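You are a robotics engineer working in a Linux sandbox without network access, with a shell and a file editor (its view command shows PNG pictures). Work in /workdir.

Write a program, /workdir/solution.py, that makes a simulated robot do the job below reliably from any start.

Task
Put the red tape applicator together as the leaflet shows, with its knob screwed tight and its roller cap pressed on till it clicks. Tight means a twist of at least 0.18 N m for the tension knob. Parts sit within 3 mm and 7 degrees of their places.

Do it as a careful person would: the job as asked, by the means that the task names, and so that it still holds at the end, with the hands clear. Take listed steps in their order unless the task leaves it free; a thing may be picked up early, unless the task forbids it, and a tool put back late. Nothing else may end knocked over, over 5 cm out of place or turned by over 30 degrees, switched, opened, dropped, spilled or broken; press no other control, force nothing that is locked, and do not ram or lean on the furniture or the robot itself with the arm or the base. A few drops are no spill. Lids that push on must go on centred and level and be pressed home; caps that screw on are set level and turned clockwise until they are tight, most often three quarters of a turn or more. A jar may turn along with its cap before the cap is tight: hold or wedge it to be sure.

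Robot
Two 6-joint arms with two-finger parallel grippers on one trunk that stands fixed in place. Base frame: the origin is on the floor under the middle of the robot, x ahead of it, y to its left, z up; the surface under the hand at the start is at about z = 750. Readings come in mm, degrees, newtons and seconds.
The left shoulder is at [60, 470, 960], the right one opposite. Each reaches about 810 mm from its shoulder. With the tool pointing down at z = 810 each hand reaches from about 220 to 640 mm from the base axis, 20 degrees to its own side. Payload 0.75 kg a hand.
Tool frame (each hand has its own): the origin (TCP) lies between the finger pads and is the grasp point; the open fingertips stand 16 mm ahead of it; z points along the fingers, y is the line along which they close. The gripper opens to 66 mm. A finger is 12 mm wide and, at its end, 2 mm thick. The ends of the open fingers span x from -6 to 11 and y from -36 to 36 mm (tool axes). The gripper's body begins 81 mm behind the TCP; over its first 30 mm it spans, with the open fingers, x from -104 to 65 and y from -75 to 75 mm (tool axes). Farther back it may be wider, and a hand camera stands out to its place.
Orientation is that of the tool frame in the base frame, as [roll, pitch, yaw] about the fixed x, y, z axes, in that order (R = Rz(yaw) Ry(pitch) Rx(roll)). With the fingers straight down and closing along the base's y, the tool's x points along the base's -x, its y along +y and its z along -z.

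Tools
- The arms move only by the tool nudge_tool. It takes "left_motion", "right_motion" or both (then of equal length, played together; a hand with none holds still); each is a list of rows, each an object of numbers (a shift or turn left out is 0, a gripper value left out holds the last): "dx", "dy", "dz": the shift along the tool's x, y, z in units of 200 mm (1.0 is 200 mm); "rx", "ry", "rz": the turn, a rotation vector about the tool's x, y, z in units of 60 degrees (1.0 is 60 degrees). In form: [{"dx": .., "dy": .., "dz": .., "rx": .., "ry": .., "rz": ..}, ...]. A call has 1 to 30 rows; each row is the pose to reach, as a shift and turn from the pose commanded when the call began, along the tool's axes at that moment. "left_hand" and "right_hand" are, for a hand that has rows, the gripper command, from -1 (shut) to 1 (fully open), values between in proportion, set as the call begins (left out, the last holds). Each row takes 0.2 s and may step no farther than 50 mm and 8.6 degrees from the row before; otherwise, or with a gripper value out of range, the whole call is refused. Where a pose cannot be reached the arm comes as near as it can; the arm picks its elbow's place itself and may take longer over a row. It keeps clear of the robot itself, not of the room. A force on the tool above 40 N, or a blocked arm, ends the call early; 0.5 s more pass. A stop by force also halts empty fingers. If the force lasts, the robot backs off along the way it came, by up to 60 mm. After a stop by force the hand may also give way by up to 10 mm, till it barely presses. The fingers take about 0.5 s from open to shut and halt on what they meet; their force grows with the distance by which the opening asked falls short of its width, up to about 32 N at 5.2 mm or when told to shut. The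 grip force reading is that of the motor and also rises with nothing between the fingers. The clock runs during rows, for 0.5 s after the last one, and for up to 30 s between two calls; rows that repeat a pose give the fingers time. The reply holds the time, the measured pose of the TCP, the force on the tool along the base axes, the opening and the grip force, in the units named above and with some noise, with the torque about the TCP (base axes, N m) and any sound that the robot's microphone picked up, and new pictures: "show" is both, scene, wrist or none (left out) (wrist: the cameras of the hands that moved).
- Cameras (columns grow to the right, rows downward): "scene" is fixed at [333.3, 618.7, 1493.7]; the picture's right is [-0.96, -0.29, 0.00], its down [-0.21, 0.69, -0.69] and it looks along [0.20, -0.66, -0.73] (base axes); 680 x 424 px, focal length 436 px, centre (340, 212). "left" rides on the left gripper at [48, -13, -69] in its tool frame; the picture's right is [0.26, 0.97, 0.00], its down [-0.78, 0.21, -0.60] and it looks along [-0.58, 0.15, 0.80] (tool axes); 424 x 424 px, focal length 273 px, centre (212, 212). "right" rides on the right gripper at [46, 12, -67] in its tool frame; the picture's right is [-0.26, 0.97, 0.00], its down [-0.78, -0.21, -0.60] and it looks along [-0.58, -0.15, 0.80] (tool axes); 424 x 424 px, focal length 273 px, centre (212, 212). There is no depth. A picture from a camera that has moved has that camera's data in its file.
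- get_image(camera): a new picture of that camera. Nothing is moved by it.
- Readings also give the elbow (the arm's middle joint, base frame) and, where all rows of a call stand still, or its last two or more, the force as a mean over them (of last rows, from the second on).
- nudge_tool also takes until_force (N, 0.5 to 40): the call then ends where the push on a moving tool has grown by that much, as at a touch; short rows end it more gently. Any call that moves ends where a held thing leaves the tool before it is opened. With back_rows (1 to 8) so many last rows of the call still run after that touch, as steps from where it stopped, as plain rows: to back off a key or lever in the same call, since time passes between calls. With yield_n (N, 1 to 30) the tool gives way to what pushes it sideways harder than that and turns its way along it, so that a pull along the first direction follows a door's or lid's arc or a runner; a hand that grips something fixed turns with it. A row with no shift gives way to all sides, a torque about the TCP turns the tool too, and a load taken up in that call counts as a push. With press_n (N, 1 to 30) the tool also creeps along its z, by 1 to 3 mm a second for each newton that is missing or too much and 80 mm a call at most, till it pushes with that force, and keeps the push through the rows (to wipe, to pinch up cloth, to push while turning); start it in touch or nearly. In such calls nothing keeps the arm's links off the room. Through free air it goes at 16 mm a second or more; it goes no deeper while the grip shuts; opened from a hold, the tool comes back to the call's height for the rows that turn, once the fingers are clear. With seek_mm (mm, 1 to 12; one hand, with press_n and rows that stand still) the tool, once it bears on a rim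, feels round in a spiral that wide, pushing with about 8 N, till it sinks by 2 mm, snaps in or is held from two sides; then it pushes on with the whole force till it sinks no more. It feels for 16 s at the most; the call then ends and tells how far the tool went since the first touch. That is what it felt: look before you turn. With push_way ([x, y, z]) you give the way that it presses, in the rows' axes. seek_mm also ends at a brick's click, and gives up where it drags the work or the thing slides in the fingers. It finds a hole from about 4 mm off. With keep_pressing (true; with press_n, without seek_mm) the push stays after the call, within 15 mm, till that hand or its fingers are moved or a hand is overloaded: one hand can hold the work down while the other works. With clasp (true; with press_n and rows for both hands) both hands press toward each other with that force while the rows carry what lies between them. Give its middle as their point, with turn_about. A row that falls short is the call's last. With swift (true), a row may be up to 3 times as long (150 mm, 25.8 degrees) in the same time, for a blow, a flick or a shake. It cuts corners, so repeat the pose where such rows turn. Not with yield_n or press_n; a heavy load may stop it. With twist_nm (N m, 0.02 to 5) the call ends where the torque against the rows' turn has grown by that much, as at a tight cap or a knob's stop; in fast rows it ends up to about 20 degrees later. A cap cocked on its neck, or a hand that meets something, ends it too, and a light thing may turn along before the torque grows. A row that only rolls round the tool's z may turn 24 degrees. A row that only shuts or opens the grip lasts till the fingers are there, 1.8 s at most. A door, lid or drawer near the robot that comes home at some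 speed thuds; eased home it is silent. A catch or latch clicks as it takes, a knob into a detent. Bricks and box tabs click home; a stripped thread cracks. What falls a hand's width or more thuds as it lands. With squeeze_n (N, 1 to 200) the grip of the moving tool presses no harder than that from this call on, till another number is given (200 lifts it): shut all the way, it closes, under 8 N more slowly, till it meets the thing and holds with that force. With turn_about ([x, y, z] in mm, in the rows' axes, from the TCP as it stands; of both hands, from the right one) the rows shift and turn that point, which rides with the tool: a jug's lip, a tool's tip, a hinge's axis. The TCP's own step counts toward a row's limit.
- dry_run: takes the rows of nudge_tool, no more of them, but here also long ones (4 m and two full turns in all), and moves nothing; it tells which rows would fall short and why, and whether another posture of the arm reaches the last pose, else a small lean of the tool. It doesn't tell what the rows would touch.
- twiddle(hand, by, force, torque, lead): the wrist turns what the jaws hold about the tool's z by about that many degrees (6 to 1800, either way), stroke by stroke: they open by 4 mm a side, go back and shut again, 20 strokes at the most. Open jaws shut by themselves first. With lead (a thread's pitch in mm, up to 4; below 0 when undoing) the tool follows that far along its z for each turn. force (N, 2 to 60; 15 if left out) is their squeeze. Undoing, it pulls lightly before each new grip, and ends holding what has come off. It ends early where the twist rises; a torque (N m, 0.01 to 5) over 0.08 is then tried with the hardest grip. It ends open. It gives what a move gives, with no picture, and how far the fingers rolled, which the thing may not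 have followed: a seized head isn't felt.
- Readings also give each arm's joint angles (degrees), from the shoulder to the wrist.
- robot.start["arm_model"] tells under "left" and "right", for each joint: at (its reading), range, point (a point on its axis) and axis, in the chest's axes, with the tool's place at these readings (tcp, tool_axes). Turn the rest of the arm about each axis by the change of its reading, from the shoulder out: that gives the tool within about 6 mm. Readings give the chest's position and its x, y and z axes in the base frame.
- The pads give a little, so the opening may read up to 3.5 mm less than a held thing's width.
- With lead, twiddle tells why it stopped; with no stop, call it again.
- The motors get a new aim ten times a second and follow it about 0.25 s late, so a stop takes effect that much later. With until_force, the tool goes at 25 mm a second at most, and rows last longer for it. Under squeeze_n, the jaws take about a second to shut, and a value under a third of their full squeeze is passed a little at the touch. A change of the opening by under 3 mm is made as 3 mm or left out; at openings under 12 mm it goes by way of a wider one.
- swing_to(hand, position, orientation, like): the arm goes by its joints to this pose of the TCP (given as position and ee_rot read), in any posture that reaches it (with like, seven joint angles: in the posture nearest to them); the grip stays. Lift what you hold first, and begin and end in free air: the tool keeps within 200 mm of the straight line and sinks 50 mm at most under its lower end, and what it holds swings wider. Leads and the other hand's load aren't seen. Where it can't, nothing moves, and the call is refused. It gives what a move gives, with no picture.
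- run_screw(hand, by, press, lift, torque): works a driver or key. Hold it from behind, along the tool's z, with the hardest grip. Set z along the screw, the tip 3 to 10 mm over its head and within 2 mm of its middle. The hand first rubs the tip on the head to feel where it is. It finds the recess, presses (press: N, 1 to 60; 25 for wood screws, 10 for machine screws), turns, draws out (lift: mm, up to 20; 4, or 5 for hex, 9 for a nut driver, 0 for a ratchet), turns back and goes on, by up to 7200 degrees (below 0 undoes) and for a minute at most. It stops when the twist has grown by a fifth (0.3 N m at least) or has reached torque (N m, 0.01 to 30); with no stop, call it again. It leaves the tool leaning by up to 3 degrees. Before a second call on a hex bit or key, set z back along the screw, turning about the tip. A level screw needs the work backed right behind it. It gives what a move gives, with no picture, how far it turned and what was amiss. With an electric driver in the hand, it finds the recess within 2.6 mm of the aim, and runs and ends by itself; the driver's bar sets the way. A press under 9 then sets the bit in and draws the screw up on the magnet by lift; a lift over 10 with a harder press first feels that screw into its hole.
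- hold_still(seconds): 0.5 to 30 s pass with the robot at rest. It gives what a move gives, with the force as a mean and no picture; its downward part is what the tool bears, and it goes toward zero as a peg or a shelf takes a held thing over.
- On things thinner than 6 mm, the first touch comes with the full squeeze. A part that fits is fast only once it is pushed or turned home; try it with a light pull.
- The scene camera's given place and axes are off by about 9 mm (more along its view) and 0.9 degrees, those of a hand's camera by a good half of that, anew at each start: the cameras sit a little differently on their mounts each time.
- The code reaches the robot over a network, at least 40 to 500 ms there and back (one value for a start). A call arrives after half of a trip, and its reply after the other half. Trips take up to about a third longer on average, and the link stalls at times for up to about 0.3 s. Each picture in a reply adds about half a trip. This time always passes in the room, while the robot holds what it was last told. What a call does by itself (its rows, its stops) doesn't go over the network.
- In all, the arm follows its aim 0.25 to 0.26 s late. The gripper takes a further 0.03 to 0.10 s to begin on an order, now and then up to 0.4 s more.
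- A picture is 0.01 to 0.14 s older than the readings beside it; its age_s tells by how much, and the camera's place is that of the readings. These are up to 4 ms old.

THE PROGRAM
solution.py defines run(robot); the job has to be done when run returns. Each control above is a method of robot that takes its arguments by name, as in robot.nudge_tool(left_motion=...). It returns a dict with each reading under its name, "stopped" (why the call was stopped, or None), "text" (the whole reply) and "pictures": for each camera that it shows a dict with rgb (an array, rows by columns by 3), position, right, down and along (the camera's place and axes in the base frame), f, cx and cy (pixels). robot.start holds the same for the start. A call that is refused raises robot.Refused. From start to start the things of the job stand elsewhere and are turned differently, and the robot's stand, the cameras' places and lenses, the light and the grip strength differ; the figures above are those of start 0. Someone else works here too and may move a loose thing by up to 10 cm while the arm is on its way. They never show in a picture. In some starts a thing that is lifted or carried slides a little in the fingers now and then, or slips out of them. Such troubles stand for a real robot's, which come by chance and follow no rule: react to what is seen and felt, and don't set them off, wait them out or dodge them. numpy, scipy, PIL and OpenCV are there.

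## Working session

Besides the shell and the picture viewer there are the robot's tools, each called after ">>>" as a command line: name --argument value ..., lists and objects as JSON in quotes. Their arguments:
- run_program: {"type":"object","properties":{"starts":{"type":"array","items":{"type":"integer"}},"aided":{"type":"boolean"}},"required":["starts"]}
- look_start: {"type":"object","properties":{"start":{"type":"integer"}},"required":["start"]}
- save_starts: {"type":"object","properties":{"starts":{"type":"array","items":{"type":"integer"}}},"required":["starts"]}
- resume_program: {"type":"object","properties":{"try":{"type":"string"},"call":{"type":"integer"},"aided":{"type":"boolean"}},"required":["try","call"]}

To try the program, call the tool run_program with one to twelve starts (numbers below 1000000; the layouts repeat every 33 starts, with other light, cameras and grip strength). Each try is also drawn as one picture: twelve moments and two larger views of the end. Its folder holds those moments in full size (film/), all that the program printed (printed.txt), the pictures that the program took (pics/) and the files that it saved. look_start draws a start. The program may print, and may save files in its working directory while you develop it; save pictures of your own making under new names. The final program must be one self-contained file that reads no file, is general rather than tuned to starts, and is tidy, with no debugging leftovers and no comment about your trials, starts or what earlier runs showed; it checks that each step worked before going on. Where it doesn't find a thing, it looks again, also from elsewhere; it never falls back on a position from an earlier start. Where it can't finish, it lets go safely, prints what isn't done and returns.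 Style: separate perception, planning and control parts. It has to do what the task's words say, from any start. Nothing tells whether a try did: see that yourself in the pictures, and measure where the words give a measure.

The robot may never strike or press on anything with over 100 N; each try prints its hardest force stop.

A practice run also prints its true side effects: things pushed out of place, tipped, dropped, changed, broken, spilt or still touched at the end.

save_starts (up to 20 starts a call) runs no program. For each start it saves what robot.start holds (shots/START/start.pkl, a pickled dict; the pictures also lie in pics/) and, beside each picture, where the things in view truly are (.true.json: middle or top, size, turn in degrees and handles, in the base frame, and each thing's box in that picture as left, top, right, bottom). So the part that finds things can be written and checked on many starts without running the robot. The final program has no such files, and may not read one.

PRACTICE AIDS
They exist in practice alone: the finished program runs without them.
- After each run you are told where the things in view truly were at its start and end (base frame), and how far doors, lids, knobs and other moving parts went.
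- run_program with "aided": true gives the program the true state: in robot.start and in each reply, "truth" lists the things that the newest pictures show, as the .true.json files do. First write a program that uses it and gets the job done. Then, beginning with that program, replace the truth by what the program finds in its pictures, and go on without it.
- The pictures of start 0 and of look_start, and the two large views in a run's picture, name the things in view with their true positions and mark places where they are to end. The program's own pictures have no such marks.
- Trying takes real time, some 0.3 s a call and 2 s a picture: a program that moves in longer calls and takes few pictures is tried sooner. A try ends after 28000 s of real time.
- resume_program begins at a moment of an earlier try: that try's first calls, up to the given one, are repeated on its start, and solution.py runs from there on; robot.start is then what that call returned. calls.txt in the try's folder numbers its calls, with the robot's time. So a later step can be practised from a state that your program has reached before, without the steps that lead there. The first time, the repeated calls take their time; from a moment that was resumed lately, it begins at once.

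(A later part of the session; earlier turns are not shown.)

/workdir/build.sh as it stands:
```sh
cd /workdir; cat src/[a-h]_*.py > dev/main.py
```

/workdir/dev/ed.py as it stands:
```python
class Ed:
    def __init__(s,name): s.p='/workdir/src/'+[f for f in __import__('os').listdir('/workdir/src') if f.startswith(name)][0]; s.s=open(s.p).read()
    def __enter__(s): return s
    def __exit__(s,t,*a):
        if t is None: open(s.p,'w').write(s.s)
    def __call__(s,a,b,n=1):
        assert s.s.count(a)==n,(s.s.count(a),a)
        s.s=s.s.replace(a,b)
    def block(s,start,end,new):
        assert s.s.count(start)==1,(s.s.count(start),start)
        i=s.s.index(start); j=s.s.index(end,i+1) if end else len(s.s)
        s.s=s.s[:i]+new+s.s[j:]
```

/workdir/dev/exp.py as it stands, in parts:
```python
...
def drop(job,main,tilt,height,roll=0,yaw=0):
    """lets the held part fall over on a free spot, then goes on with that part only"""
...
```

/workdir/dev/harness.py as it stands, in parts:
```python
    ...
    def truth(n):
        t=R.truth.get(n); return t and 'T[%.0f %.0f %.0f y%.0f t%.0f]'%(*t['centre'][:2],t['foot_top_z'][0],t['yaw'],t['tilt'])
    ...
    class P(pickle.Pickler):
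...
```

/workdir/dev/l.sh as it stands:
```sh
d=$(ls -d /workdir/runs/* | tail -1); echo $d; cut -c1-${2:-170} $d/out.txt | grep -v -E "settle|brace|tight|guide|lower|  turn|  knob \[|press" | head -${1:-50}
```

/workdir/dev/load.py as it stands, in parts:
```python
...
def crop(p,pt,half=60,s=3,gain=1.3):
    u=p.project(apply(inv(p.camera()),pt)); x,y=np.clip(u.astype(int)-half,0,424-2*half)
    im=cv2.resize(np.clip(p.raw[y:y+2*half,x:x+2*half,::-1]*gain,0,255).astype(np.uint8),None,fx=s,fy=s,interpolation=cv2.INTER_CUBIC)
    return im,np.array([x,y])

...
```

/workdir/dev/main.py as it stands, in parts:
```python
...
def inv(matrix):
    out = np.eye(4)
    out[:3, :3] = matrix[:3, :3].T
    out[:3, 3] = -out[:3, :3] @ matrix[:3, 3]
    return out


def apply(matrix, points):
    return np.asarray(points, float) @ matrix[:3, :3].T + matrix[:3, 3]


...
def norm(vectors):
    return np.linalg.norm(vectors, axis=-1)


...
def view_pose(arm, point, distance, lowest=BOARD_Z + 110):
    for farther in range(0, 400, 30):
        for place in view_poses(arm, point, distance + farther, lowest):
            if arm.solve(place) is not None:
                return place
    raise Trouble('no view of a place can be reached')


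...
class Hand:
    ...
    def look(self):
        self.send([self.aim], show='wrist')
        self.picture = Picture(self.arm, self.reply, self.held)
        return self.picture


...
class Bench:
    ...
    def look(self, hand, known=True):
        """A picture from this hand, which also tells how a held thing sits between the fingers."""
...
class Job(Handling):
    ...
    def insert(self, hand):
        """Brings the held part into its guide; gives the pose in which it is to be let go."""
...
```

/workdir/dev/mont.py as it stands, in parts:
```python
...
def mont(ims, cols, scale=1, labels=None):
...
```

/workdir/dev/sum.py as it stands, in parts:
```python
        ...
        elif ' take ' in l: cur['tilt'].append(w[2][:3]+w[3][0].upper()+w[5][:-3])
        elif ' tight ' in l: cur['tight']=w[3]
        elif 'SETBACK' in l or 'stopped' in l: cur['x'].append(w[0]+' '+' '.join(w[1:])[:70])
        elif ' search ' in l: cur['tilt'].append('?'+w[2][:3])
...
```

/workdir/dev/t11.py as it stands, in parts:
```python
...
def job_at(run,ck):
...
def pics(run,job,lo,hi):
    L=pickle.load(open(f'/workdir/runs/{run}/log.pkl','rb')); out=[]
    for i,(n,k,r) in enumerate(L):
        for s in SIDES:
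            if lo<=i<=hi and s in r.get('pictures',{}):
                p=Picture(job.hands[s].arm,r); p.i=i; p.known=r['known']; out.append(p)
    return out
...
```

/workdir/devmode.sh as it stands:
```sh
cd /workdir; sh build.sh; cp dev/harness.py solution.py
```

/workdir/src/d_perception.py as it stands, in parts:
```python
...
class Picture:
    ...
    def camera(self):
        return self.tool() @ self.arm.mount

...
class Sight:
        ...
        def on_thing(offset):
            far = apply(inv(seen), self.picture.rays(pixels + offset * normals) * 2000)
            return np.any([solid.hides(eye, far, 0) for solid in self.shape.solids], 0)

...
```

```bash
cd /workdir && cat > /tmp/e.py <<'EOF'
import sys; sys.path.insert(0,'/workdir/dev')
from ed import Ed
with Ed('d') as r:
    r("NEAR = 0\n\n\n","")
    r("(on_thing(NEAR) & on_thing(-NEAR)) if self.name == 'frame' and NEAR else slice(None)","(on_thing(3) & on_thing(-3)) if self.name == 'frame' else slice(None)")
EOF
python3 /tmp/e.py; cat >> dev/exp.py <<'EOF'
def dropsee(job,main,tilt,height,roll=0,yaw=0):
    """drops and only looks"""
    from main import np,DEG,view_pose,BOARD_Z
    old=main.Job.persist; main.Job.persist=lambda *a:None
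    drop(job,main,tilt,height,roll,yaw)
    p=next(iter(job.missing.values()))[:3,3]*(1,1,0)+(0,0,BOARD_Z); h=job.hands['right']
    for d,sh in ((300,0),(200,0),(150,0),(200,50),(200,-50)):
        job.go(h,view_pose(h.arm,p+(sh,0,0),d,BOARD_Z+50)); h.look(); main.log('look',main.truth('bar'))
EOF
sh devmode.sh; echo "032_start29 430 dropsee 0 80" > resume.txt; sed -n 1,200p runs/032_start29/out.txt | grep -c .
```

```text
200
```

>>> resume_program --try "032_start29" --call 430 --aided true

```text
start 29: the program ran to its end; ended at 1114 s after 15 calls; force stops 0; side effects: none; picture: runs/048_start29/film.png
truly, at the start (base frame, mm): applicator frame middle [505.0, -62.0, 799.0], turned -124.0 degrees; brake ring middle [322.0, -15.0, 762.0], turned -86.0 degrees; tape hub middle [593.0, 112.0, 784.0], turned 148.0 degrees; parcel tape middle [386.0, 293.0, 782.0], turned -123.0 degrees; pressure collar middle [461.0, 131.0, 762.0], turned 133.0 degrees; press roller middle [358.0, -299.0, 785.0], turned 174.0 degrees; tear bar middle [515.0, -305.0, 792.0], turned -91.0 degrees; palm grip middle [548.0, -384.0, 779.0], turned 49.0 degrees; tension knob middle [323.0, 76.0, 766.0], turned 27.0 degrees; roller cap middle [371.0, -257.0, 765.0], turned 67.0 degrees; applicator board middle [459.0, -70.0, 754.0], turned -91.0 degrees; slotted holder middle [516.0, -305.0, 768.0], turned -91.0 degrees
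truly, at the end (base frame, mm): applicator frame middle [425.0, 16.0, 799.0], turned -128.0 degrees; brake ring middle [431.0, 43.0, 765.0], turned -85.0 degrees; tape hub middle [431.0, 43.0, 795.0], turned 143.0 degrees; parcel tape middle [430.0, 43.0, 796.0], turned -160.0 degrees; pressure collar middle [431.0, 43.0, 826.0], turned 130.0 degrees; press roller middle [398.0, -36.0, 788.0], turned -155.0 degrees; tear bar middle [463.0, -211.0, 759.0], turned -149.0 degrees; palm grip middle [548.0, -384.0, 779.0], turned 49.0 degrees; tension knob middle [431.0, 43.0, 838.0], turned 4.0 degrees; roller cap middle [398.0, -36.0, 822.0], turned 88.0 degrees; slotted holder middle [517.0, -306.0, 768.0], turned -91.0 degrees; applicator board middle [460.0, -70.0, 754.0], turned -91.0 degrees; flat cup carton first short base flap middle [814.0, -321.0, 786.0], turned to 0.1 degrees (shut 90.0, open 0.0); flat tea carton first short base flap middle [818.0, -323.0, 774.0], turned to 0.1 degrees (shut 90.0, open 0.0); flat cup carton second long base flap middle [814.0, -356.0, 783.0], turned to 0.0 degrees (shut 90.0, open 0.0); flat biscuit carton first short base flap middle [830.0, -320.0, 792.0], turned to 0.1 degrees (shut 90.0, open 0.0)
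truly, parts that move: flat cup carton first short base flap turns from 90 (shut) to 0 (open) degrees: 0.1 at the start, 0.1 to 0.1 on the way, 0.1 at the end; used tissue carton first short base flap turns from 90 (shut) to 0 (open) degrees: -8.8 at the start, -8.8 to -8.8 on the way, -8.8 at the end; flat biscuit carton first short base flap turns from 90 (shut) to 0 (open) degrees: 0.1 at the start, 0.1 to 0.1 on the way, 0.1 at the end; used tissue carton second long base flap turns from 90 (shut) to 0 (open) degrees: -0 at the start, -0 to -0 on the way, -0 at the end; flat cup carton second long base flap turns from 90 (shut) to 0 (open) degrees: 0 at the start, 0 to 0 on the way, 0 at the end; flat sock carton second long base flap turns from 90 (shut) to 0 (open) degrees: -0 at the start, -0 to -0 on the way, -0 at the end; flat biscuit carton second long base flap turns from 90 (shut) to 0 (open) degrees: 0 at the start, 0 to 0 on the way, 0 at the end; flat tea carton first short base flap turns from 90 (shut) to 0 (open) degrees: 0.1 at the start, 0.1 to 0.1 on the way, 0.1 at the end
```

```bash
cd /workdir && sh dev/l.sh 20; cat > dev/t64.py <<'EOF'
from t11 import *
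run=sys.argv[1]; job=job_at(sys.argv[2],int(sys.argv[3])); P=pics(run,job,0,999); t=P[-1].known['bar']; print(t)
ims=[]
for p in P[1:]:
    pt=np.array(t['centre']); q=apply(inv(p.camera()),pt)
    im,_=crop(p,pt,int(50*p.focal/norm(q)),1,1.3); ims.append(cv2.resize(im,(400,400),interpolation=cv2.INTER_CUBIC))
cv2.imwrite('/workdir/v/a.jpg',mont(ims[-6:],3))
EOF
cd dev; python3 t64.py $(ls ../runs | tail -1) 032_start29 430
```

```text
/workdir/runs/048_start29
432 DROP bar [483.6 -238.0 894.5]
437 look T[463 -211 758 y-149 t90]
439 look T[463 -211 758 y-149 t90]
441 look T[463 -211 758 y-149 t90]
443 look T[463 -211 758 y-149 t90]
445 look T[463 -211 758 y-149 t90]
445 end t 1114.00
{'name': 'tear bar', 'centre': [463.0, -211.0, 759.0], 'size': [20.0, 3.0, 60.0], 'yaw': -149.0, 'tilt': 90, 'foot_top_z': [758.0, 761.0]}
```

View /workdir/v/a.jpg

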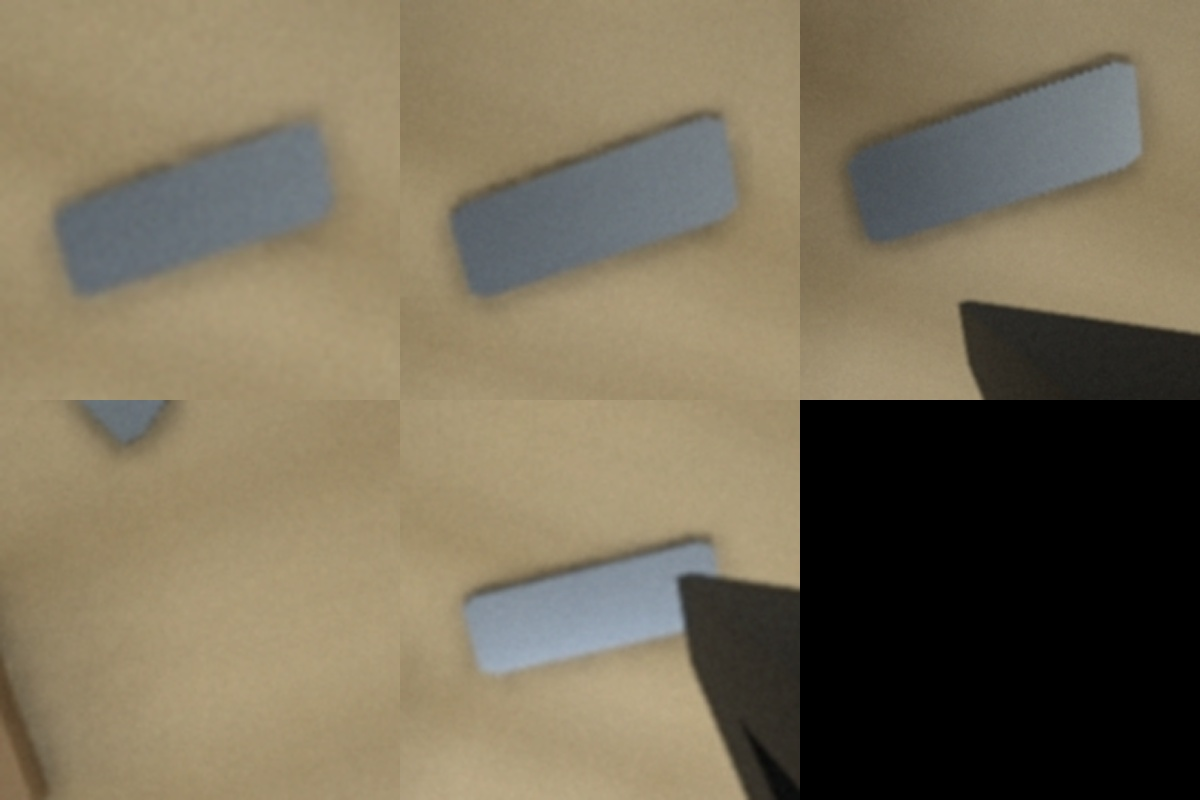

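>>> run_program --starts '[78,79,80,81,82,83,84,85,86,87,88,89]' --aided true

```text
start 78: the program ran to its end; ended at 1193 s after 536 calls; force stops 0; side effects: none; picture: runs/049_start78/film.png
truly, at the start (base frame, mm): applicator frame middle [558.0, 52.0, 799.0], turned 87.0 degrees; brake ring middle [463.0, 103.0, 762.0], turned -58.0 degrees; tape hub middle [558.0, 216.0, 784.0], turned -90.0 degrees; parcel tape middle [432.0, 297.0, 782.0], turned 99.0 degrees; pressure collar middle [638.0, 255.0, 762.0], turned 132.0 degrees; press roller middle [644.0, -103.0, 785.0], turned 144.0 degrees; tear bar middle [568.0, -189.0, 792.0], turned -90.0 degrees; palm grip middle [584.0, -275.0, 779.0], turned 4.0 degrees; tension knob middle [448.0, 41.0, 766.0], turned -167.0 degrees; roller cap middle [487.0, -180.0, 765.0], turned -87.0 degrees; applicator board middle [511.0, 46.0, 754.0], turned -90.0 degrees; slotted holder middle [570.0, -189.0, 768.0], turned -90.0 degrees
truly, at the end (base frame, mm): applicator frame middle [424.0, 2.0, 799.0], turned -126.0 degrees; tape hub middle [429.0, 29.0, 795.0], turned -127.0 degrees; parcel tape middle [429.0, 28.0, 796.0], turned 52.0 degrees; pressure collar middle [430.0, 29.0, 826.0], turned 94.0 degrees; press roller middle [399.0, -51.0, 788.0], turned -171.0 degrees; tear bar middle [415.0, -79.0, 791.0], turned -126.0 degrees; palm grip middle [477.0, -10.0, 801.0], turned 54.0 degrees; tension knob middle [430.0, 29.0, 838.0], turned -178.0 degrees; roller cap middle [399.0, -51.0, 822.0], turned -64.0 degrees; slotted holder middle [571.0, -189.0, 768.0], turned -90.0 degrees
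truly, parts that move: flat cup carton first short base flap turns from 90 (shut) to 0 (open) degrees: 0.1 at the start, 0.1 to 0.1 on the way, 0.1 at the end; flat cup carton second long base flap turns from 90 (shut) to 0 (open) degrees: 0 at the start, 0 to 0 on the way, 0 at the end; flat sock carton second long base flap turns from 90 (shut) to 0 (open) degrees: -0 at the start, -0 to -0 on the way, -0 at the end; used tissue carton first short base flap turns from 90 (shut) to 0 (open) degrees: -8.8 at the start, -8.8 to -8.8 on the way, -8.8 at the end; flat sock carton first long base flap turns from 90 (shut) to 0 (open) degrees: 0 at the start, 0 to 0 on the way, 0 at the end; flat biscuit carton first long base flap turns from 90 (shut) to 0 (open) degrees: 0 at the start, 0 to 0 on the way, 0 at the end; used tissue carton first long base flap turns from 90 (shut) to 0 (open) degrees: -9.8 at the start, -9.8 to -9.8 on the way, -9.8 at the end; flat cup carton first long base flap turns from 90 (shut) to 0 (open) degrees: 0 at the start, 0 to 0 on the way, 0 at the end
Setback: the knob is not where it was.
All parts are mounted.

start 79: the program ran to its end; ended at 1133 s after 527 calls; force stops 0; side effects: none; picture: runs/049_start79/film.png
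truly, at the start (base frame, mm): applicator frame middle [407.0, -66.0, 799.0], turned -2.0 degrees; brake ring middle [583.0, 91.0, 762.0], turned -165.0 degrees; tape hub middle [336.0, 83.0, 784.0], turned -148.0 degrees; parcel tape middle [491.0, 204.0, 782.0], turned 159.0 degrees; pressure collar middle [601.0, 34.0, 762.0], turned 178.0 degrees; press roller middle [377.0, -359.0, 785.0], turned 83.0 degrees; tear bar middle [510.0, -326.0, 792.0], turned -90.0 degrees; palm grip middle [438.0, -346.0, 779.0], turned -32.0 degrees; tension knob middle [582.0, -46.0, 766.0], turned -178.0 degrees; roller cap middle [323.0, -249.0, 765.0], turned -132.0 degrees; slotted holder middle [511.0, -326.0, 768.0], turned -90.0 degrees; applicator board middle [452.0, -91.0, 754.0], turned -90.0 degrees
truly, at the end (base frame, mm): applicator frame middle [372.0, -16.0, 799.0], turned -99.0 degrees; tape hub middle [365.0, 10.0, 795.0], turned 171.0 degrees; parcel tape middle [365.0, 10.0, 796.0], turned 140.0 degrees; pressure collar middle [365.0, 10.0, 826.0], turned 148.0 degrees; press roller middle [374.0, -75.0, 788.0], turned 114.0 degrees; tear bar middle [401.0, -92.0, 791.0], turned -99.0 degrees; palm grip middle [425.0, -3.0, 801.0], turned 81.0 degrees; tension knob middle [365.0, 11.0, 838.0], turned 178.0 degrees; roller cap middle [374.0, -75.0, 822.0], turned -122.0 degrees; slotted holder middle [511.0, -326.0, 768.0], turned -90.0 degrees; marker pen middle [605.0, 425.0, 759.0], turned 7.0 degrees; new tape roll middle [605.0, 515.0, 774.0], turned -90.0 degrees; applicator board middle [452.0, -91.0, 754.0], turned -90.0 degrees
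truly, parts that move: flat cup carton first short base flap turns from 90 (shut) to 0 (open) degrees: 0.1 at the start, 0.1 to 0.1 on the way, 0.1 at the end; used tissue carton first short base flap turns from 90 (shut) to 0 (open) degrees: -8.8 at the start, -8.8 to -8.8 on the way, -8.8 at the end; flat biscuit carton first short base flap turns from 90 (shut) to 0 (open) degrees: 0.1 at the start, 0.1 to 0.1 on the way, 0.1 at the end; used tissue carton second long base flap turns from 90 (shut) to 0 (open) degrees: -0 at the start, -0 to -0 on the way, -0 at the end; flat cup carton second long base flap turns from 90 (shut) to 0 (open) degrees: 0 at the start, 0 to 0 on the way, 0 at the end; flat biscuit carton second long base flap turns from 90 (shut) to 0 (open) degrees: 0 at the start, 0 to 0 on the way, 0 at the end; flat sock carton second long base flap turns from 90 (shut) to 0 (open) degrees: -0 at the start, -0 to -0 on the way, -0 at the end; flat tea carton first short base flap turns from 90 (shut) to 0 (open) degrees: 0.1 at the start, 0.1 to 0.1 on the way, 0.1 at the end
All parts are mounted.

start 80: the program ran to its end; ended at 1154 s after 535 calls; force stops 0; side effects: none; picture: runs/049_start80/film.png
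truly, at the start (base frame, mm): applicator frame middle [620.0, 103.0, 799.0], turned -29.0 degrees; brake ring middle [455.0, 58.0, 762.0], turned 98.0 degrees; tape hub middle [512.0, 254.0, 784.0], turned -82.0 degrees; parcel tape middle [447.0, 443.0, 782.0], turned -13.0 degrees; pressure collar middle [541.0, 403.0, 762.0], turned -89.0 degrees; press roller middle [411.0, -150.0, 785.0], turned -150.0 degrees; tear bar middle [563.0, -155.0, 792.0], turned -90.0 degrees; palm grip middle [495.0, -41.0, 779.0], turned -79.0 degrees; tension knob middle [378.0, 295.0, 766.0], turned -86.0 degrees; roller cap middle [642.0, -87.0, 765.0], turned 151.0 degrees; applicator board middle [505.0, 80.0, 754.0], turned -90.0 degrees; slotted holder middle [565.0, -155.0, 768.0], turned -90.0 degrees
truly, at the end (base frame, mm): applicator frame middle [407.0, 3.0, 799.0], turned -94.0 degrees; tape hub middle [397.0, 29.0, 795.0], turned -90.0 degrees; parcel tape middle [397.0, 30.0, 796.0], turned -51.0 degrees; pressure collar middle [397.0, 29.0, 826.0], turned -124.0 degrees; press roller middle [415.0, -55.0, 788.0], turned -120.0 degrees; tear bar middle [445.0, -70.0, 791.0], turned -94.0 degrees; palm grip middle [458.0, 22.0, 801.0], turned -94.0 degrees; tension knob middle [398.0, 29.0, 838.0], turned -103.0 degrees; roller cap middle [414.0, -55.0, 822.0], turned 164.0 degrees; slotted holder middle [531.0, -172.0, 768.0], turned -90.0 degrees
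truly, parts that move: flat cup carton second long base flap turns from 90 (shut) to 0 (open) degrees: 0 at the start, 0 to 0 on the way, 0 at the end; flat cup carton first short base flap turns from 90 (shut) to 0 (open) degrees: 0.1 at the start, 0.1 to 0.1 on the way, 0.1 at the end; flat sock carton second long base flap turns from 90 (shut) to 0 (open) degrees: -0 at the start, -0 to -0 on the way, -0 at the end; flat biscuit carton second long base flap turns from 90 (shut) to 0 (open) degrees: 0 at the start, 0 to 0 on the way, 0 at the end; flat sock carton first long base flap turns from 90 (shut) to 0 (open) degrees: 0 at the start, 0 to 0 on the way, 0 at the end; flat sock carton second short base flap turns from 90 (shut) to 0 (open) degrees: -0 at the start, -0 to -0 on the way, -0 at the end; flat biscuit carton first long base flap turns from 90 (shut) to 0 (open) degrees: 0 at the start, 0 to 0 on the way, 0 at the end; used tissue carton first long base flap turns from 90 (shut) to 0 (open) degrees: -9.8 at the start, -9.8 to -9.8 on the way, -9.8 at the end
Setback: the tape is not between the fingers.
All parts are mounted.

start 81: the program ran to its end; ended at 1003 s after 466 calls; force stops 0; side effects: none; picture: runs/049_start81/film.png
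truly, at the start (base frame, mm): applicator frame middle [518.0, 62.0, 799.0], turned 170.0 degrees; brake ring middle [304.0, 184.0, 762.0], turned 128.0 degrees; tape hub middle [540.0, 252.0, 784.0], turned -174.0 degrees; parcel tape middle [368.0, 310.0, 782.0], turned -91.0 degrees; pressure collar middle [308.0, 43.0, 762.0], turned -165.0 degrees; press roller middle [540.0, -85.0, 785.0], turned 40.0 degrees; tear bar middle [472.0, -204.0, 792.0], turned -91.0 degrees; palm grip middle [324.0, -260.0, 779.0], turned 126.0 degrees; tension knob middle [404.0, 196.0, 766.0], turned -77.0 degrees; roller cap middle [449.0, -282.0, 765.0], turned -73.0 degrees; applicator board middle [418.0, 32.0, 754.0], turned -91.0 degrees; slotted holder middle [473.0, -204.0, 768.0], turned -91.0 degrees
truly, at the end (base frame, mm): applicator frame middle [413.0, 6.0, 799.0], turned -114.0 degrees; tape hub middle [412.0, 35.0, 795.0], turned 155.0 degrees; parcel tape middle [412.0, 35.0, 796.0], turned -134.0 degrees; pressure collar middle [413.0, 34.0, 826.0], turned 161.0 degrees; press roller middle [400.0, -50.0, 788.0], turned 56.0 degrees; tear bar middle [422.0, -75.0, 791.0], turned -114.0 degrees; palm grip middle [468.0, 6.0, 801.0], turned 66.0 degrees; tension knob middle [413.0, 34.0, 838.0], turned -132.0 degrees; roller cap middle [399.0, -51.0, 822.0], turned -48.0 degrees; slotted holder middle [474.0, -204.0, 768.0], turned -91.0 degrees; marker pen middle [555.0, 525.0, 759.0], turned 7.0 degrees; new tape roll middle [555.0, 615.0, 774.0], turned -90.0 degrees
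truly, parts that move: flat cup carton first short base flap turns from 90 (shut) to 0 (open) degrees: 0.1 at the start, 0.1 to 0.1 on the way, 0.1 at the end; used tissue carton first short base flap turns from 90 (shut) to 0 (open) degrees: -8.8 at the start, -8.8 to -8.8 on the way, -8.8 at the end; flat biscuit carton first short base flap turns from 90 (shut) to 0 (open) degrees: 0.1 at the start, 0.1 to 0.1 on the way, 0.1 at the end; flat cup carton second long base flap turns from 90 (shut) to 0 (open) degrees: 0 at the start, 0 to 0 on the way, 0 at the end; used tissue carton second long base flap turns from 90 (shut) to 0 (open) degrees: -0 at the start, -0 to -0 on the way, -0 at the end; used tissue carton first long base flap turns from 90 (shut) to 0 (open) degrees: -9.8 at the start, -9.8 to -9.8 on the way, -9.8 at the end; flat sock carton first long base flap turns from 90 (shut) to 0 (open) degrees: 0 at the start, 0 to 0 on the way, 0 at the end; flat biscuit carton first long base flap turns from 90 (shut) to 0 (open) degrees: 0 at the start, 0 to 0 on the way, 0 at the end
All parts are mounted.

start 82: the program ran to its end; ended at 1135 s after 525 calls; force stops 0; side effects: none; picture: runs/049_start82/film.png
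truly, at the start (base frame, mm): applicator frame middle [560.0, -52.0, 799.0], turned -174.0 degrees; brake ring middle [324.0, 19.0, 762.0], turned 171.0 degrees; tape hub middle [539.0, 166.0, 784.0], turned 17.0 degrees; parcel tape middle [402.0, 278.0, 782.0], turned 39.0 degrees; pressure collar middle [436.0, -65.0, 762.0], turned -27.0 degrees; press roller middle [603.0, -284.0, 785.0], turned 78.0 degrees; tear bar middle [515.0, -310.0, 792.0], turned -90.0 degrees; palm grip middle [587.0, -199.0, 779.0], turned -175.0 degrees; tension knob middle [357.0, -61.0, 766.0], turned 101.0 degrees; roller cap middle [328.0, -233.0, 765.0], turned 162.0 degrees; applicator board middle [457.0, -75.0, 754.0], turned -90.0 degrees; slotted holder middle [517.0, -310.0, 768.0], turned -90.0 degrees
truly, at the end (base frame, mm): applicator frame middle [366.0, -23.0, 799.0], turned -98.0 degrees; tape hub middle [358.0, 4.0, 795.0], turned -8.0 degrees; parcel tape middle [357.0, 3.0, 796.0], turned 13.0 degrees; pressure collar middle [358.0, 4.0, 826.0], turned 67.0 degrees; press roller middle [369.0, -82.0, 788.0], turned 124.0 degrees; tear bar middle [398.0, -98.0, 791.0], turned -98.0 degrees; palm grip middle [418.0, -9.0, 801.0], turned -98.0 degrees; tension knob middle [358.0, 4.0, 838.0], turned 104.0 degrees; roller cap middle [369.0, -81.0, 822.0], turned 174.0 degrees; slotted holder middle [517.0, -310.0, 768.0], turned -90.0 degrees; marker pen middle [605.0, 425.0, 759.0], turned 7.0 degrees; new tape roll middle [605.0, 515.0, 774.0], turned -90.0 degrees
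truly, parts that move: flat cup carton first short base flap turns from 90 (shut) to 0 (open) degrees: 0.1 at the start, 0.1 to 0.1 on the way, 0.1 at the end; used tissue carton first short base flap turns from 90 (shut) to 0 (open) degrees: -8.8 at the start, -8.8 to -8.8 on the way, -8.8 at the end; flat biscuit carton first short base flap turns from 90 (shut) to 0 (open) degrees: 0.1 at the start, 0.1 to 0.1 on the way, 0.1 at the end; used tissue carton second long base flap turns from 90 (shut) to 0 (open) degrees: -0 at the start, -0 to -0 on the way, -0 at the end; flat cup carton second long base flap turns from 90 (shut) to 0 (open) degrees: 0 at the start, 0 to 0 on the way, 0 at the end; flat sock carton second long base flap turns from 90 (shut) to 0 (open) degrees: -0 at the start, -0 to -0 on the way, -0 at the end; flat biscuit carton second long base flap turns from 90 (shut) to 0 (open) degrees: 0 at the start, 0 to 0 on the way, 0 at the end; flat tea carton first short base flap turns from 90 (shut) to 0 (open) degrees: 0.1 at the start, 0.1 to 0.1 on the way, 0.1 at the end
All parts are mounted.

start 83: the program ran to its end; ended at 1174 s after 524 calls; force stops 0; side effects: none; picture: runs/049_start83/film.png
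truly, at the start (base frame, mm): applicator frame middle [423.0, -58.0, 799.0], turned -69.0 degrees; brake ring middle [453.0, 217.0, 762.0], turned -157.0 degrees; tape hub middle [493.0, 129.0, 784.0], turned 71.0 degrees; parcel tape middle [313.0, 195.0, 782.0], turned -35.0 degrees; pressure collar middle [293.0, -24.0, 762.0], turned -99.0 degrees; press roller middle [385.0, -310.0, 785.0], turned -133.0 degrees; tear bar middle [463.0, -305.0, 792.0], turned -90.0 degrees; palm grip middle [290.0, -301.0, 779.0], turned 146.0 degrees; tension knob middle [363.0, 78.0, 766.0], turned 118.0 degrees; roller cap middle [534.0, -178.0, 765.0], turned -62.0 degrees; applicator board middle [405.0, -70.0, 754.0], turned -90.0 degrees; slotted holder middle [465.0, -305.0, 768.0], turned -90.0 degrees; applicator leaflet middle [716.0, 35.0, 883.0], turned -88.0 degrees
truly, at the end (base frame, mm): applicator frame middle [333.0, -35.0, 799.0], turned -90.0 degrees; tape hub middle [322.0, -9.0, 795.0], turned 88.0 degrees; parcel tape middle [322.0, -8.0, 796.0], turned -37.0 degrees; pressure collar middle [321.0, -10.0, 826.0], turned -97.0 degrees; press roller middle [344.0, -92.0, 788.0], turned -104.0 degrees; tear bar middle [374.0, -105.0, 791.0], turned -90.0 degrees; palm grip middle [383.0, -13.0, 801.0], turned -90.0 degrees; tension knob middle [321.0, -9.0, 838.0], turned 97.0 degrees; roller cap middle [344.0, -92.0, 822.0], turned -83.0 degrees; slotted holder middle [465.0, -305.0, 768.0], turned -90.0 degrees; marker pen middle [555.0, 425.0, 759.0], turned 7.0 degrees; new tape roll middle [555.0, 515.0, 774.0], turned -90.0 degrees
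truly, parts that move: used tissue carton first short base flap turns from 90 (shut) to 0 (open) degrees: -8.8 at the start, -8.8 to -8.8 on the way, -8.8 at the end; flat cup carton first short base flap turns from 90 (shut) to 0 (open) degrees: 0.1 at the start, 0.1 to 0.1 on the way, 0.1 at the end; flat biscuit carton first short base flap turns from 90 (shut) to 0 (open) degrees: 0.1 at the start, 0.1 to 0.1 on the way, 0.1 at the end; used tissue carton second long base flap turns from 90 (shut) to 0 (open) degrees: -0 at the start, -0 to -0 on the way, -0 at the end; flat cup carton second long base flap turns from 90 (shut) to 0 (open) degrees: 0 at the start, 0 to 0 on the way, 0 at the end; flat sock carton second long base flap turns from 90 (shut) to 0 (open) degrees: -0 at the start, -0 to -0 on the way, -0 at the end; flat biscuit carton second long base flap turns from 90 (shut) to 0 (open) degrees: 0 at the start, 0 to 0 on the way, 0 at the end; flat tea carton first short base flap turns from 90 (shut) to 0 (open) degrees: 0.1 at the start, 0.1 to 0.1 on the way, 0.1 at the end
Setback: the knob is not where it was.
All parts are mounted.

start 84: the program ran to its end; ended at 1313 s after 558 calls; force stops 0; side effects: none; picture: runs/049_start84/film.png
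truly, at the start (base frame, mm): applicator frame middle [510.0, -81.0, 799.0], turned -142.0 degrees; brake ring middle [266.0, 58.0, 762.0], turned 155.0 degrees; tape hub middle [445.0, 231.0, 784.0], turned -27.0 degrees; parcel tape middle [295.0, 265.0, 782.0], turned -61.0 degrees; pressure collar middle [409.0, 47.0, 762.0], turned -146.0 degrees; press roller middle [345.0, -325.0, 785.0], turned 130.0 degrees; tear bar middle [463.0, -305.0, 792.0], turned -90.0 degrees; palm grip middle [506.0, -395.0, 779.0], turned -80.0 degrees; tension knob middle [355.0, 1.0, 766.0], turned 32.0 degrees; roller cap middle [418.0, -363.0, 765.0], turned -90.0 degrees; applicator board middle [405.0, -70.0, 754.0], turned -90.0 degrees; slotted holder middle [465.0, -305.0, 768.0], turned -90.0 degrees
truly, at the end (base frame, mm): applicator frame middle [346.0, -39.0, 799.0], turned -128.0 degrees; tape hub middle [352.0, -12.0, 795.0], turned -42.0 degrees; parcel tape middle [351.0, -12.0, 796.0], turned -98.0 degrees; pressure collar middle [353.0, -12.0, 826.0], turned -103.0 degrees; tension knob middle [353.0, -12.0, 838.0], turned 0.0 degrees; slotted holder middle [464.0, -305.0, 768.0], turned -90.0 degrees; marker pen middle [555.0, 425.0, 759.0], turned 7.0 degrees; new tape roll middle [555.0, 515.0, 774.0], turned -90.0 degrees; applicator board middle [406.0, -70.0, 754.0], turned -90.0 degrees
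truly, parts that move: used tissue carton first short base flap turns from 90 (shut) to 0 (open) degrees: -8.8 at the start, -8.8 to -8.8 on the way, -8.8 at the end; flat cup carton first short base flap turns from 90 (shut) to 0 (open) degrees: 0.1 at the start, 0.1 to 0.1 on the way, 0.1 at the end; flat biscuit carton first short base flap turns from 90 (shut) to 0 (open) degrees: 0.1 at the start, 0.1 to 0.1 on the way, 0.1 at the end; used tissue carton second long base flap turns from 90 (shut) to 0 (open) degrees: -0 at the start, -0 to -0 on the way, -0 at the end; flat cup carton second long base flap turns from 90 (shut) to 0 (open) degrees: 0 at the start, 0 to 0 on the way, 0 at the end; flat sock carton second long base flap turns from 90 (shut) to 0 (open) degrees: -0 at the start, -0 to -0 on the way, -0 at the end; flat biscuit carton second long base flap turns from 90 (shut) to 0 (open) degrees: 0 at the start, 0 to 0 on the way, 0 at the end; flat sock carton first short base flap turns from 90 (shut) to 0 (open) degrees: 0 at the start, 0 to 0 on the way, 0 at the end
All parts are mounted.

start 85: the program ran to its end; ended at 1158 s after 485 calls; force stops 0; side effects: none; picture: runs/049_start85/film.png
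truly, at the start (base frame, mm): applicator frame middle [446.0, 124.0, 799.0], turned -90.0 degrees; brake ring middle [561.0, 170.0, 762.0], turned -154.0 degrees; tape hub middle [439.0, 301.0, 784.0], turned 44.0 degrees; parcel tape middle [401.0, 472.0, 782.0], turned 39.0 degrees; pressure collar middle [365.0, 119.0, 762.0], turned -55.0 degrees; press roller middle [309.0, -192.0, 785.0], turned -168.0 degrees; tear bar middle [463.0, -105.0, 792.0], turned -90.0 degrees; palm grip middle [325.0, -99.0, 779.0], turned -63.0 degrees; tension knob middle [270.0, 309.0, 766.0], turned 142.0 degrees; roller cap middle [443.0, 13.0, 765.0], turned 18.0 degrees; slotted holder middle [465.0, -105.0, 768.0], turned -90.0 degrees; applicator board middle [405.0, 130.0, 754.0], turned -90.0 degrees; marker pen middle [555.0, 625.0, 759.0], turned 7.0 degrees; applicator leaflet middle [753.0, 300.0, 883.0], turned -106.0 degrees; new tape roll middle [555.0, 715.0, 774.0], turned -90.0 degrees
truly, at the end (base frame, mm): applicator frame middle [330.0, -44.0, 799.0], turned -93.0 degrees; tape hub middle [321.0, -18.0, 795.0], turned -4.0 degrees; parcel tape middle [320.0, -17.0, 796.0], turned -14.0 degrees; pressure collar middle [321.0, -18.0, 826.0], turned -57.0 degrees; tension knob middle [320.0, -18.0, 838.0], turned 92.0 degrees; roller cap middle [338.0, -102.0, 822.0], turned -14.0 degrees; applicator board middle [406.0, 130.0, 754.0], turned -90.0 degrees; marker pen middle [555.0, 625.0, 759.0], turned 7.0 degrees; slotted holder middle [466.0, -106.0, 768.0], turned -90.0 degrees
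truly, parts that move: used tissue carton first short base flap turns from 90 (shut) to 0 (open) degrees: -8.8 at the start, -8.8 to -8.8 on the way, -8.8 at the end; flat cup carton first short base flap turns from 90 (shut) to 0 (open) degrees: 0.1 at the start, 0.1 to 0.1 on the way, 0.1 at the end; flat biscuit carton first short base flap turns from 90 (shut) to 0 (open) degrees: 0.1 at the start, 0.1 to 0.1 on the way, 0.1 at the end; flat cup carton second long base flap turns from 90 (shut) to 0 (open) degrees: 0 at the start, 0 to 0 on the way, 0 at the end; used tissue carton first long base flap turns from 90 (shut) to 0 (open) degrees: -9.8 at the start, -9.8 to -9.8 on the way, -9.8 at the end; flat sock carton first long base flap turns from 90 (shut) to 0 (open) degrees: 0 at the start, 0 to 0 on the way, 0 at the end; flat biscuit carton first long base flap turns from 90 (shut) to 0 (open) degrees: 0 at the start, 0 to 0 on the way, 0 at the end; flat sock carton second long base flap turns from 90 (shut) to 0 (open) degrees: -0 at the start, -0 to -0 on the way, -0 at the end
All parts are mounted.

start 86: the program ran to its end; ended at 1085 s after 484 calls; force stops 0; side effects: none; picture: runs/049_start86/film.png
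truly, at the start (base frame, mm): applicator frame middle [474.0, 89.0, 799.0], turned 0.0 degrees; brake ring middle [286.0, 72.0, 762.0], turned 133.0 degrees; tape hub middle [385.0, 248.0, 784.0], turned 18.0 degrees; parcel tape middle [288.0, 387.0, 782.0], turned -144.0 degrees; pressure collar middle [317.0, 150.0, 762.0], turned -55.0 degrees; press roller middle [521.0, -186.0, 785.0], turned -105.0 degrees; tear bar middle [434.0, -172.0, 792.0], turned -88.0 degrees; palm grip middle [286.0, -120.0, 779.0], turned -77.0 degrees; tension knob middle [231.0, 187.0, 766.0], turned -158.0 degrees; roller cap middle [471.0, -41.0, 765.0], turned 170.0 degrees; slotted holder middle [436.0, -172.0, 768.0], turned -88.0 degrees; applicator board middle [368.0, 61.0, 754.0], turned -88.0 degrees; flat cup carton first short base flap middle [714.0, -171.0, 786.0], turned to 0.1 degrees (shut 90.0, open 0.0); used tissue carton first short base flap middle [742.0, -157.0, 818.0], turned to -8.8 degrees (shut 90.0, open 0.0); flat tea carton first short base flap middle [718.0, -173.0, 774.0], turned to 0.1 degrees (shut 90.0, open 0.0); flat biscuit carton first short base flap middle [730.0, -170.0, 792.0], turned to 0.1 degrees (shut 90.0, open 0.0)
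truly, at the end (base frame, mm): applicator frame middle [402.0, 16.0, 799.0], turned -98.0 degrees; tape hub middle [394.0, 43.0, 795.0], turned -14.0 degrees; parcel tape middle [394.0, 43.0, 796.0], turned -173.0 degrees; pressure collar middle [395.0, 43.0, 826.0], turned -59.0 degrees; press roller middle [404.0, -43.0, 788.0], turned -125.0 degrees; tear bar middle [432.0, -59.0, 791.0], turned -98.0 degrees; palm grip middle [454.0, 30.0, 801.0], turned -98.0 degrees; tension knob middle [395.0, 43.0, 838.0], turned 101.0 degrees; roller cap middle [405.0, -42.0, 822.0], turned -129.0 degrees; marker pen middle [505.0, 575.0, 759.0], turned 7.0 degrees; slotted holder middle [436.0, -172.0, 768.0], turned -88.0 degrees; applicator board middle [368.0, 61.0, 754.0], turned -88.0 degrees
truly, parts that move: flat cup carton first short base flap turns from 90 (shut) to 0 (open) degrees: 0.1 at the start, 0.1 to 0.1 on the way, 0.1 at the end; used tissue carton first short base flap turns from 90 (shut) to 0 (open) degrees: -8.8 at the start, -8.8 to -8.8 on the way, -8.8 at the end; flat tea carton first short base flap turns from 90 (shut) to 0 (open) degrees: 0.1 at the start, 0.1 to 0.1 on the way, 0.1 at the end; flat biscuit carton first short base flap turns from 90 (shut) to 0 (open) degrees: 0.1 at the start, 0.1 to 0.1 on the way, 0.1 at the end; flat sock carton first short base flap turns from 90 (shut) to 0 (open) degrees: 0 at the start, 0 to 0 on the way, 0 at the end; flat cup carton second long base flap turns from 90 (shut) to 0 (open) degrees: 0 at the start, 0 to 0 on the way, 0 at the end; used tissue carton second long base flap turns from 90 (shut) to 0 (open) degrees: -0 at the start, -0 to -0 on the way, -0 at the end; flat sock carton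 second long base flap turns from 90 (shut) to 0 (open) degrees: -0 at the start, -0 to -0 on the way, -0 at the end
All parts are mounted.

start 87: the program ran to its end; ended at 1345 s after 543 calls; force stops 0; side effects: none; picture: runs/049_start87/film.png
truly, at the start (base frame, mm): applicator frame middle [606.0, 42.0, 799.0], turned 122.0 degrees; brake ring middle [626.0, 185.0, 762.0], turned 67.0 degrees; tape hub middle [605.0, 271.0, 784.0], turned 13.0 degrees; parcel tape middle [465.0, 305.0, 782.0], turned -90.0 degrees; pressure collar middle [374.0, 343.0, 762.0], turned -23.0 degrees; press roller middle [423.0, -88.0, 785.0], turned 102.0 degrees; tear bar middle [563.0, -205.0, 792.0], turned -90.0 degrees; palm grip middle [455.0, -273.0, 779.0], turned 170.0 degrees; tension knob middle [382.0, 99.0, 766.0], turned -122.0 degrees; roller cap middle [435.0, -197.0, 765.0], turned -65.0 degrees; applicator board middle [505.0, 30.0, 754.0], turned -90.0 degrees; slotted holder middle [565.0, -205.0, 768.0], turned -90.0 degrees
truly, at the end (base frame, mm): applicator frame middle [408.0, 16.0, 799.0], turned -128.0 degrees; tape hub middle [415.0, 43.0, 795.0], turned -39.0 degrees; parcel tape middle [414.0, 44.0, 796.0], turned -138.0 degrees; pressure collar middle [415.0, 43.0, 826.0], turned -89.0 degrees; press roller middle [382.0, -36.0, 788.0], turned 104.0 degrees; tear bar middle [398.0, -65.0, 791.0], turned -128.0 degrees; palm grip middle [461.0, 3.0, 801.0], turned -127.0 degrees; tension knob middle [415.0, 43.0, 838.0], turned -149.0 degrees; roller cap middle [382.0, -36.0, 822.0], turned -53.0 degrees; slotted holder middle [565.0, -205.0, 768.0], turned -90.0 degrees
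truly, parts that move: flat cup carton first short base flap turns from 90 (shut) to 0 (open) degrees: 0.1 at the start, 0.1 to 0.1 on the way, 0.1 at the end; flat cup carton second long base flap turns from 90 (shut) to 0 (open) degrees: 0 at the start, 0 to 0 on the way, 0 at the end; flat sock carton second long base flap turns from 90 (shut) to 0 (open) degrees: -0 at the start, -0 to -0 on the way, -0 at the end; used tissue carton first short base flap turns from 90 (shut) to 0 (open) degrees: -8.8 at the start, -8.8 to -8.8 on the way, -8.8 at the end; flat sock carton first long base flap turns from 90 (shut) to 0 (open) degrees: 0 at the start, 0 to 0 on the way, 0 at the end; flat biscuit carton first long base flap turns from 90 (shut) to 0 (open) degrees: 0 at the start, 0 to 0 on the way, 0 at the end; used tissue carton first long base flap turns from 90 (shut) to 0 (open) degrees: -9.8 at the start, -9.8 to -9.8 on the way, -9.8 at the end; flat cup carton first long base flap turns from 90 (shut) to 0 (open) degrees: 0 at the start, 0 to 0 on the way, 0 at the end
Setback: the collar is not between the fingers.
All parts are mounted.

start 88: the program ran to its end; ended at 1212 s after 521 calls; force stops 0; side effects: none; picture: runs/049_start88/film.png
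truly, at the start (base frame, mm): applicator frame middle [446.0, 74.0, 799.0], turned -90.0 degrees; brake ring middle [545.0, 142.0, 762.0], turned -116.0 degrees; tape hub middle [368.0, 243.0, 784.0], turned 167.0 degrees; parcel tape middle [464.0, 368.0, 782.0], turned 178.0 degrees; pressure collar middle [361.0, 45.0, 762.0], turned 14.0 degrees; press roller middle [521.0, -173.0, 785.0], turned 31.0 degrees; tear bar middle [463.0, -155.0, 792.0], turned -90.0 degrees; palm grip middle [303.0, -67.0, 779.0], turned 40.0 degrees; tension knob middle [454.0, 276.0, 766.0], turned 5.0 degrees; roller cap middle [306.0, -180.0, 765.0], turned 83.0 degrees; slotted holder middle [465.0, -155.0, 768.0], turned -90.0 degrees; applicator board middle [405.0, 80.0, 754.0], turned -90.0 degrees; applicator leaflet middle [743.0, 218.0, 883.0], turned -81.0 degrees
truly, at the end (base frame, mm): applicator frame middle [383.0, 55.0, 799.0], turned -125.0 degrees; tape hub middle [388.0, 83.0, 795.0], turned 142.0 degrees; parcel tape middle [388.0, 83.0, 796.0], turned 122.0 degrees; press roller middle [359.0, 2.0, 788.0], turned 65.0 degrees; tear bar middle [377.0, -26.0, 791.0], turned -125.0 degrees; palm grip middle [436.0, 44.0, 801.0], turned 55.0 degrees; tension knob middle [388.0, 83.0, 838.0], turned -37.0 degrees; roller cap middle [359.0, 2.0, 822.0], turned 98.0 degrees; slotted holder middle [466.0, -155.0, 768.0], turned -90.0 degrees; marker pen middle [555.0, 575.0, 759.0], turned 7.0 degrees; new tape roll middle [555.0, 665.0, 774.0], turned -90.0 degrees; applicator board middle [406.0, 80.0, 754.0], turned -90.0 degrees
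truly, parts that move: flat cup carton first short base flap turns from 90 (shut) to 0 (open) degrees: 0.1 at the start, 0.1 to 0.1 on the way, 0.1 at the end; used tissue carton first short base flap turns from 90 (shut) to 0 (open) degrees: -8.8 at the start, -8.8 to -8.8 on the way, -8.8 at the end; flat sock carton first short base flap turns from 90 (shut) to 0 (open) degrees: 0 at the start, 0 to 0 on the way, 0 at the end; flat biscuit carton first short base flap turns from 90 (shut) to 0 (open) degrees: 0.1 at the start, 0.1 to 0.1 on the way, 0.1 at the end; flat cup carton second long base flap turns from 90 (shut) to 0 (open) degrees: 0 at the start, 0 to 0 on the way, 0 at the end; flat sock carton second long base flap turns from 90 (shut) to 0 (open) degrees: -0 at the start, -0 to -0 on the way, -0 at the end; used tissue carton second long base flap turns from 90 (shut) to 0 (open) degrees: -0 at the start, -0 to -0 on the way, -0 at the end; flat biscuit carton second long base flap turns from 90 (shut) to 0 (open) degrees: 0 at the start, 0 to 0 on the way, 0 at the end
All parts are mounted.

start 89: the program ran to its end; ended at 1184 s after 512 calls; force stops 0; side effects: none; picture: runs/049_start89/film.png
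truly, at the start (base frame, mm): applicator frame middle [511.0, 120.0, 799.0], turned 157.0 degrees; brake ring middle [373.0, 298.0, 762.0], turned -109.0 degrees; tape hub middle [593.0, 307.0, 784.0], turned -151.0 degrees; parcel tape middle [431.0, 426.0, 782.0], turned 78.0 degrees; pressure collar middle [321.0, 399.0, 762.0], turned -54.0 degrees; press roller middle [580.0, -118.0, 785.0], turned 28.0 degrees; tear bar middle [511.0, -121.0, 792.0], turned -91.0 degrees; palm grip middle [462.0, -19.0, 779.0], turned -110.0 degrees; tension knob middle [430.0, 236.0, 766.0], turned -87.0 degrees; roller cap middle [351.0, -188.0, 765.0], turned -143.0 degrees; applicator board middle [455.0, 115.0, 754.0], turned -91.0 degrees; slotted holder middle [513.0, -121.0, 768.0], turned -91.0 degrees
truly, at the end (base frame, mm): applicator frame middle [357.0, -26.0, 799.0], turned -94.0 degrees; tape hub middle [347.0, 1.0, 795.0], turned 179.0 degrees; parcel tape middle [346.0, 1.0, 796.0], turned 35.0 degrees; pressure collar middle [348.0, 1.0, 826.0], turned -108.0 degrees; press roller middle [365.0, -83.0, 788.0], turned 53.0 degrees; tear bar middle [395.0, -99.0, 791.0], turned -94.0 degrees; palm grip middle [408.0, -6.0, 801.0], turned -94.0 degrees; tension knob middle [347.0, 1.0, 838.0], turned -114.0 degrees; roller cap middle [364.0, -83.0, 822.0], turned -126.0 degrees; applicator board middle [456.0, 115.0, 754.0], turned -90.0 degrees; slotted holder middle [513.0, -121.0, 768.0], turned -91.0 degrees
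truly, parts that move: flat cup carton first short base flap turns from 90 (shut) to 0 (open) degrees: 0.1 at the start, 0.1 to 0.1 on the way, 0.1 at the end; flat cup carton second long base flap turns from 90 (shut) to 0 (open) degrees: 0 at the start, 0 to 0 on the way, 0 at the end; used tissue carton first short base flap turns from 90 (shut) to 0 (open) degrees: -8.8 at the start, -8.8 to -8.8 on the way, -8.8 at the end; flat tea carton first short base flap turns from 90 (shut) to 0 (open) degrees: 0.1 at the start, 0.1 to 0.1 on the way, 0.1 at the end; flat sock carton first long base flap turns from 90 (shut) to 0 (open) degrees: 0 at the start, 0 to 0 on the way, 0 at the end; used tissue carton first long base flap turns from 90 (shut) to 0 (open) degrees: -9.8 at the start, -9.8 to -9.8 on the way, -9.8 at the end; flat sock carton second long base flap turns from 90 (shut) to 0 (open) degrees: -0 at the start, -0 to -0 on the way, -0 at the end; flat biscuit carton first long base flap turns from 90 (shut) to 0 (open) degrees: 0 at the start, 0 to 0 on the way, 0 at the end
All parts are mounted.
```

```bash
cd /workdir; sed -i "s/elif 'SETBACK' in l or 'stopped' in l:/elif 'SETBACK' in l or 'stopped' in l and 'torque grew' not in l:/; s/cur\['tight'\]=w\[3\]/cur['tight']=max(cur.get('tight','0'),w[3])/" dev/sum.py; python3 dev/sum.py 049
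```

```text
== 049_start78 536 end t 1192.60
   254 knob knoL0 feel 1 hop 1   ['324 SETBACK the knob is not where it was']
   ok ring:knoL7,fraL37,fraR7,fraR7,?fra,L0 | hub:L0 | tape:L0 | collar:L14 | knob: T0.44 | roller:R33 | cap:R0,<snap> | bar:R0 | grip:R21
== 049_start79 527 end t 1133.20
   ok ring:hubL0,fraR0,?fra,L21 | hub:L0,?hub,L0 | tape:L0 | collar:L37 | knob:R33,L0 T0.39 | roller:R0 | cap:R0,<snap> | bar:R0 f2 H2 | grip:R14
== 049_start80 535 end t 1154.20
   162 tape tapL0 feel 0 hop 0   ['174 stopped: stopped in row 13 (left hand): the held thing left the tool; ', '174 SETBACK the tape is not between the fingers']
   ok ring:L0,fraL28,?fra,L0 | hub:L0 | tape:?tap,L0 | collar:L0 | knob:L0 T0.42 | roller:R0 | cap:holR7,R37,<snap> | bar:R7 | grip:R33
== 049_start81 466 end t 1002.90
   ok ring:fraL21,?fra,L7 | hub:L0 | tape:L0 | collar:L0 | knob:L0 f2 H2 T0.35 | roller:R14 | cap:R0,<snap> | bar:R0 | grip:R21
== 049_start82 525 end t 1134.50
   ok ring:L0,knoL14,fraR37,?fra,L0 | hub:L0 | tape:L0 | collar:R0 | knob:L0 T0.40 | roller:R7 | cap:R0,<snap> | bar:R0,?hol,R0 | grip:R14
== 049_start83 524 end t 1174.40
   235 knob knoL0 feel 1 hop 1   ['363 SETBACK the knob is not where it was']
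   ok ring:colL0,fraR0,?fra,L0 | hub:L0 | tape:L0 | collar:L0 | knob: T0.46 | roller:R0 | cap:R0,<snap> | bar:R0 | grip:R0
== 049_start84 558 end t 1312.60
   ok ring:knoL0,fraR21,?fra,?fra,L0,?fra,?fra | hub:L0 | tape:L0 | collar:L0 | knob:L0 f7 H7 T0.42 | roller:R0 | cap:R0,<snap> | bar:R0 | grip:R0
== 049_start85 485 end t 1157.90
   ok ring:griR0,fraL0,?fra,L7 | hub:L0 | tape:L0 | collar:L0 | knob:L0 T0.46 | roller:R0 | cap:R14,<snap> | bar:R0 | grip:R0
== 049_start86 484 end t 1085.00
   ok ring:fraL0,?fra,L0 | hub:L0 | tape:L0 | collar:L0 | knob:L0 T0.41 | roller:R0 | cap:R0,<snap> | bar:R0 | grip:L21
== 049_start87 543 end t 1344.30
   212 collar colL0 feel 0 hop 0   ['224 stopped: stopped in row 6 (left hand): the held thing left the tool; t', '224 SETBACK the collar is not between the fingers']
   ok ring:knoL0,fraL45,fraL0,?fra,L14 | hub:L7 | tape:L0 | collar:?col,L0 | knob:L0 T0.42 | roller:R0 | cap:R0,<snap> | bar:R7 | grip:R21
== 049_start88 521 end t 1212.20
   ok ring:colL0,fraL0,?fra,L7 | hub:L0 | tape:L0 | collar:L0 | knob:L0 T0.42 | roller:R0 | cap:R0,<snap> | bar:R0 | grip:R21
== 049_start89 512 end t 1183.50
   ok ring:fraL7,?fra,L7 | hub:fraL0,?fra,L0 | tape:L0 | collar:L0 | knob:L0 f2 H2 T0.40 | roller:R21 | cap:R0,<snap> | bar:R14 | grip:R14
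```

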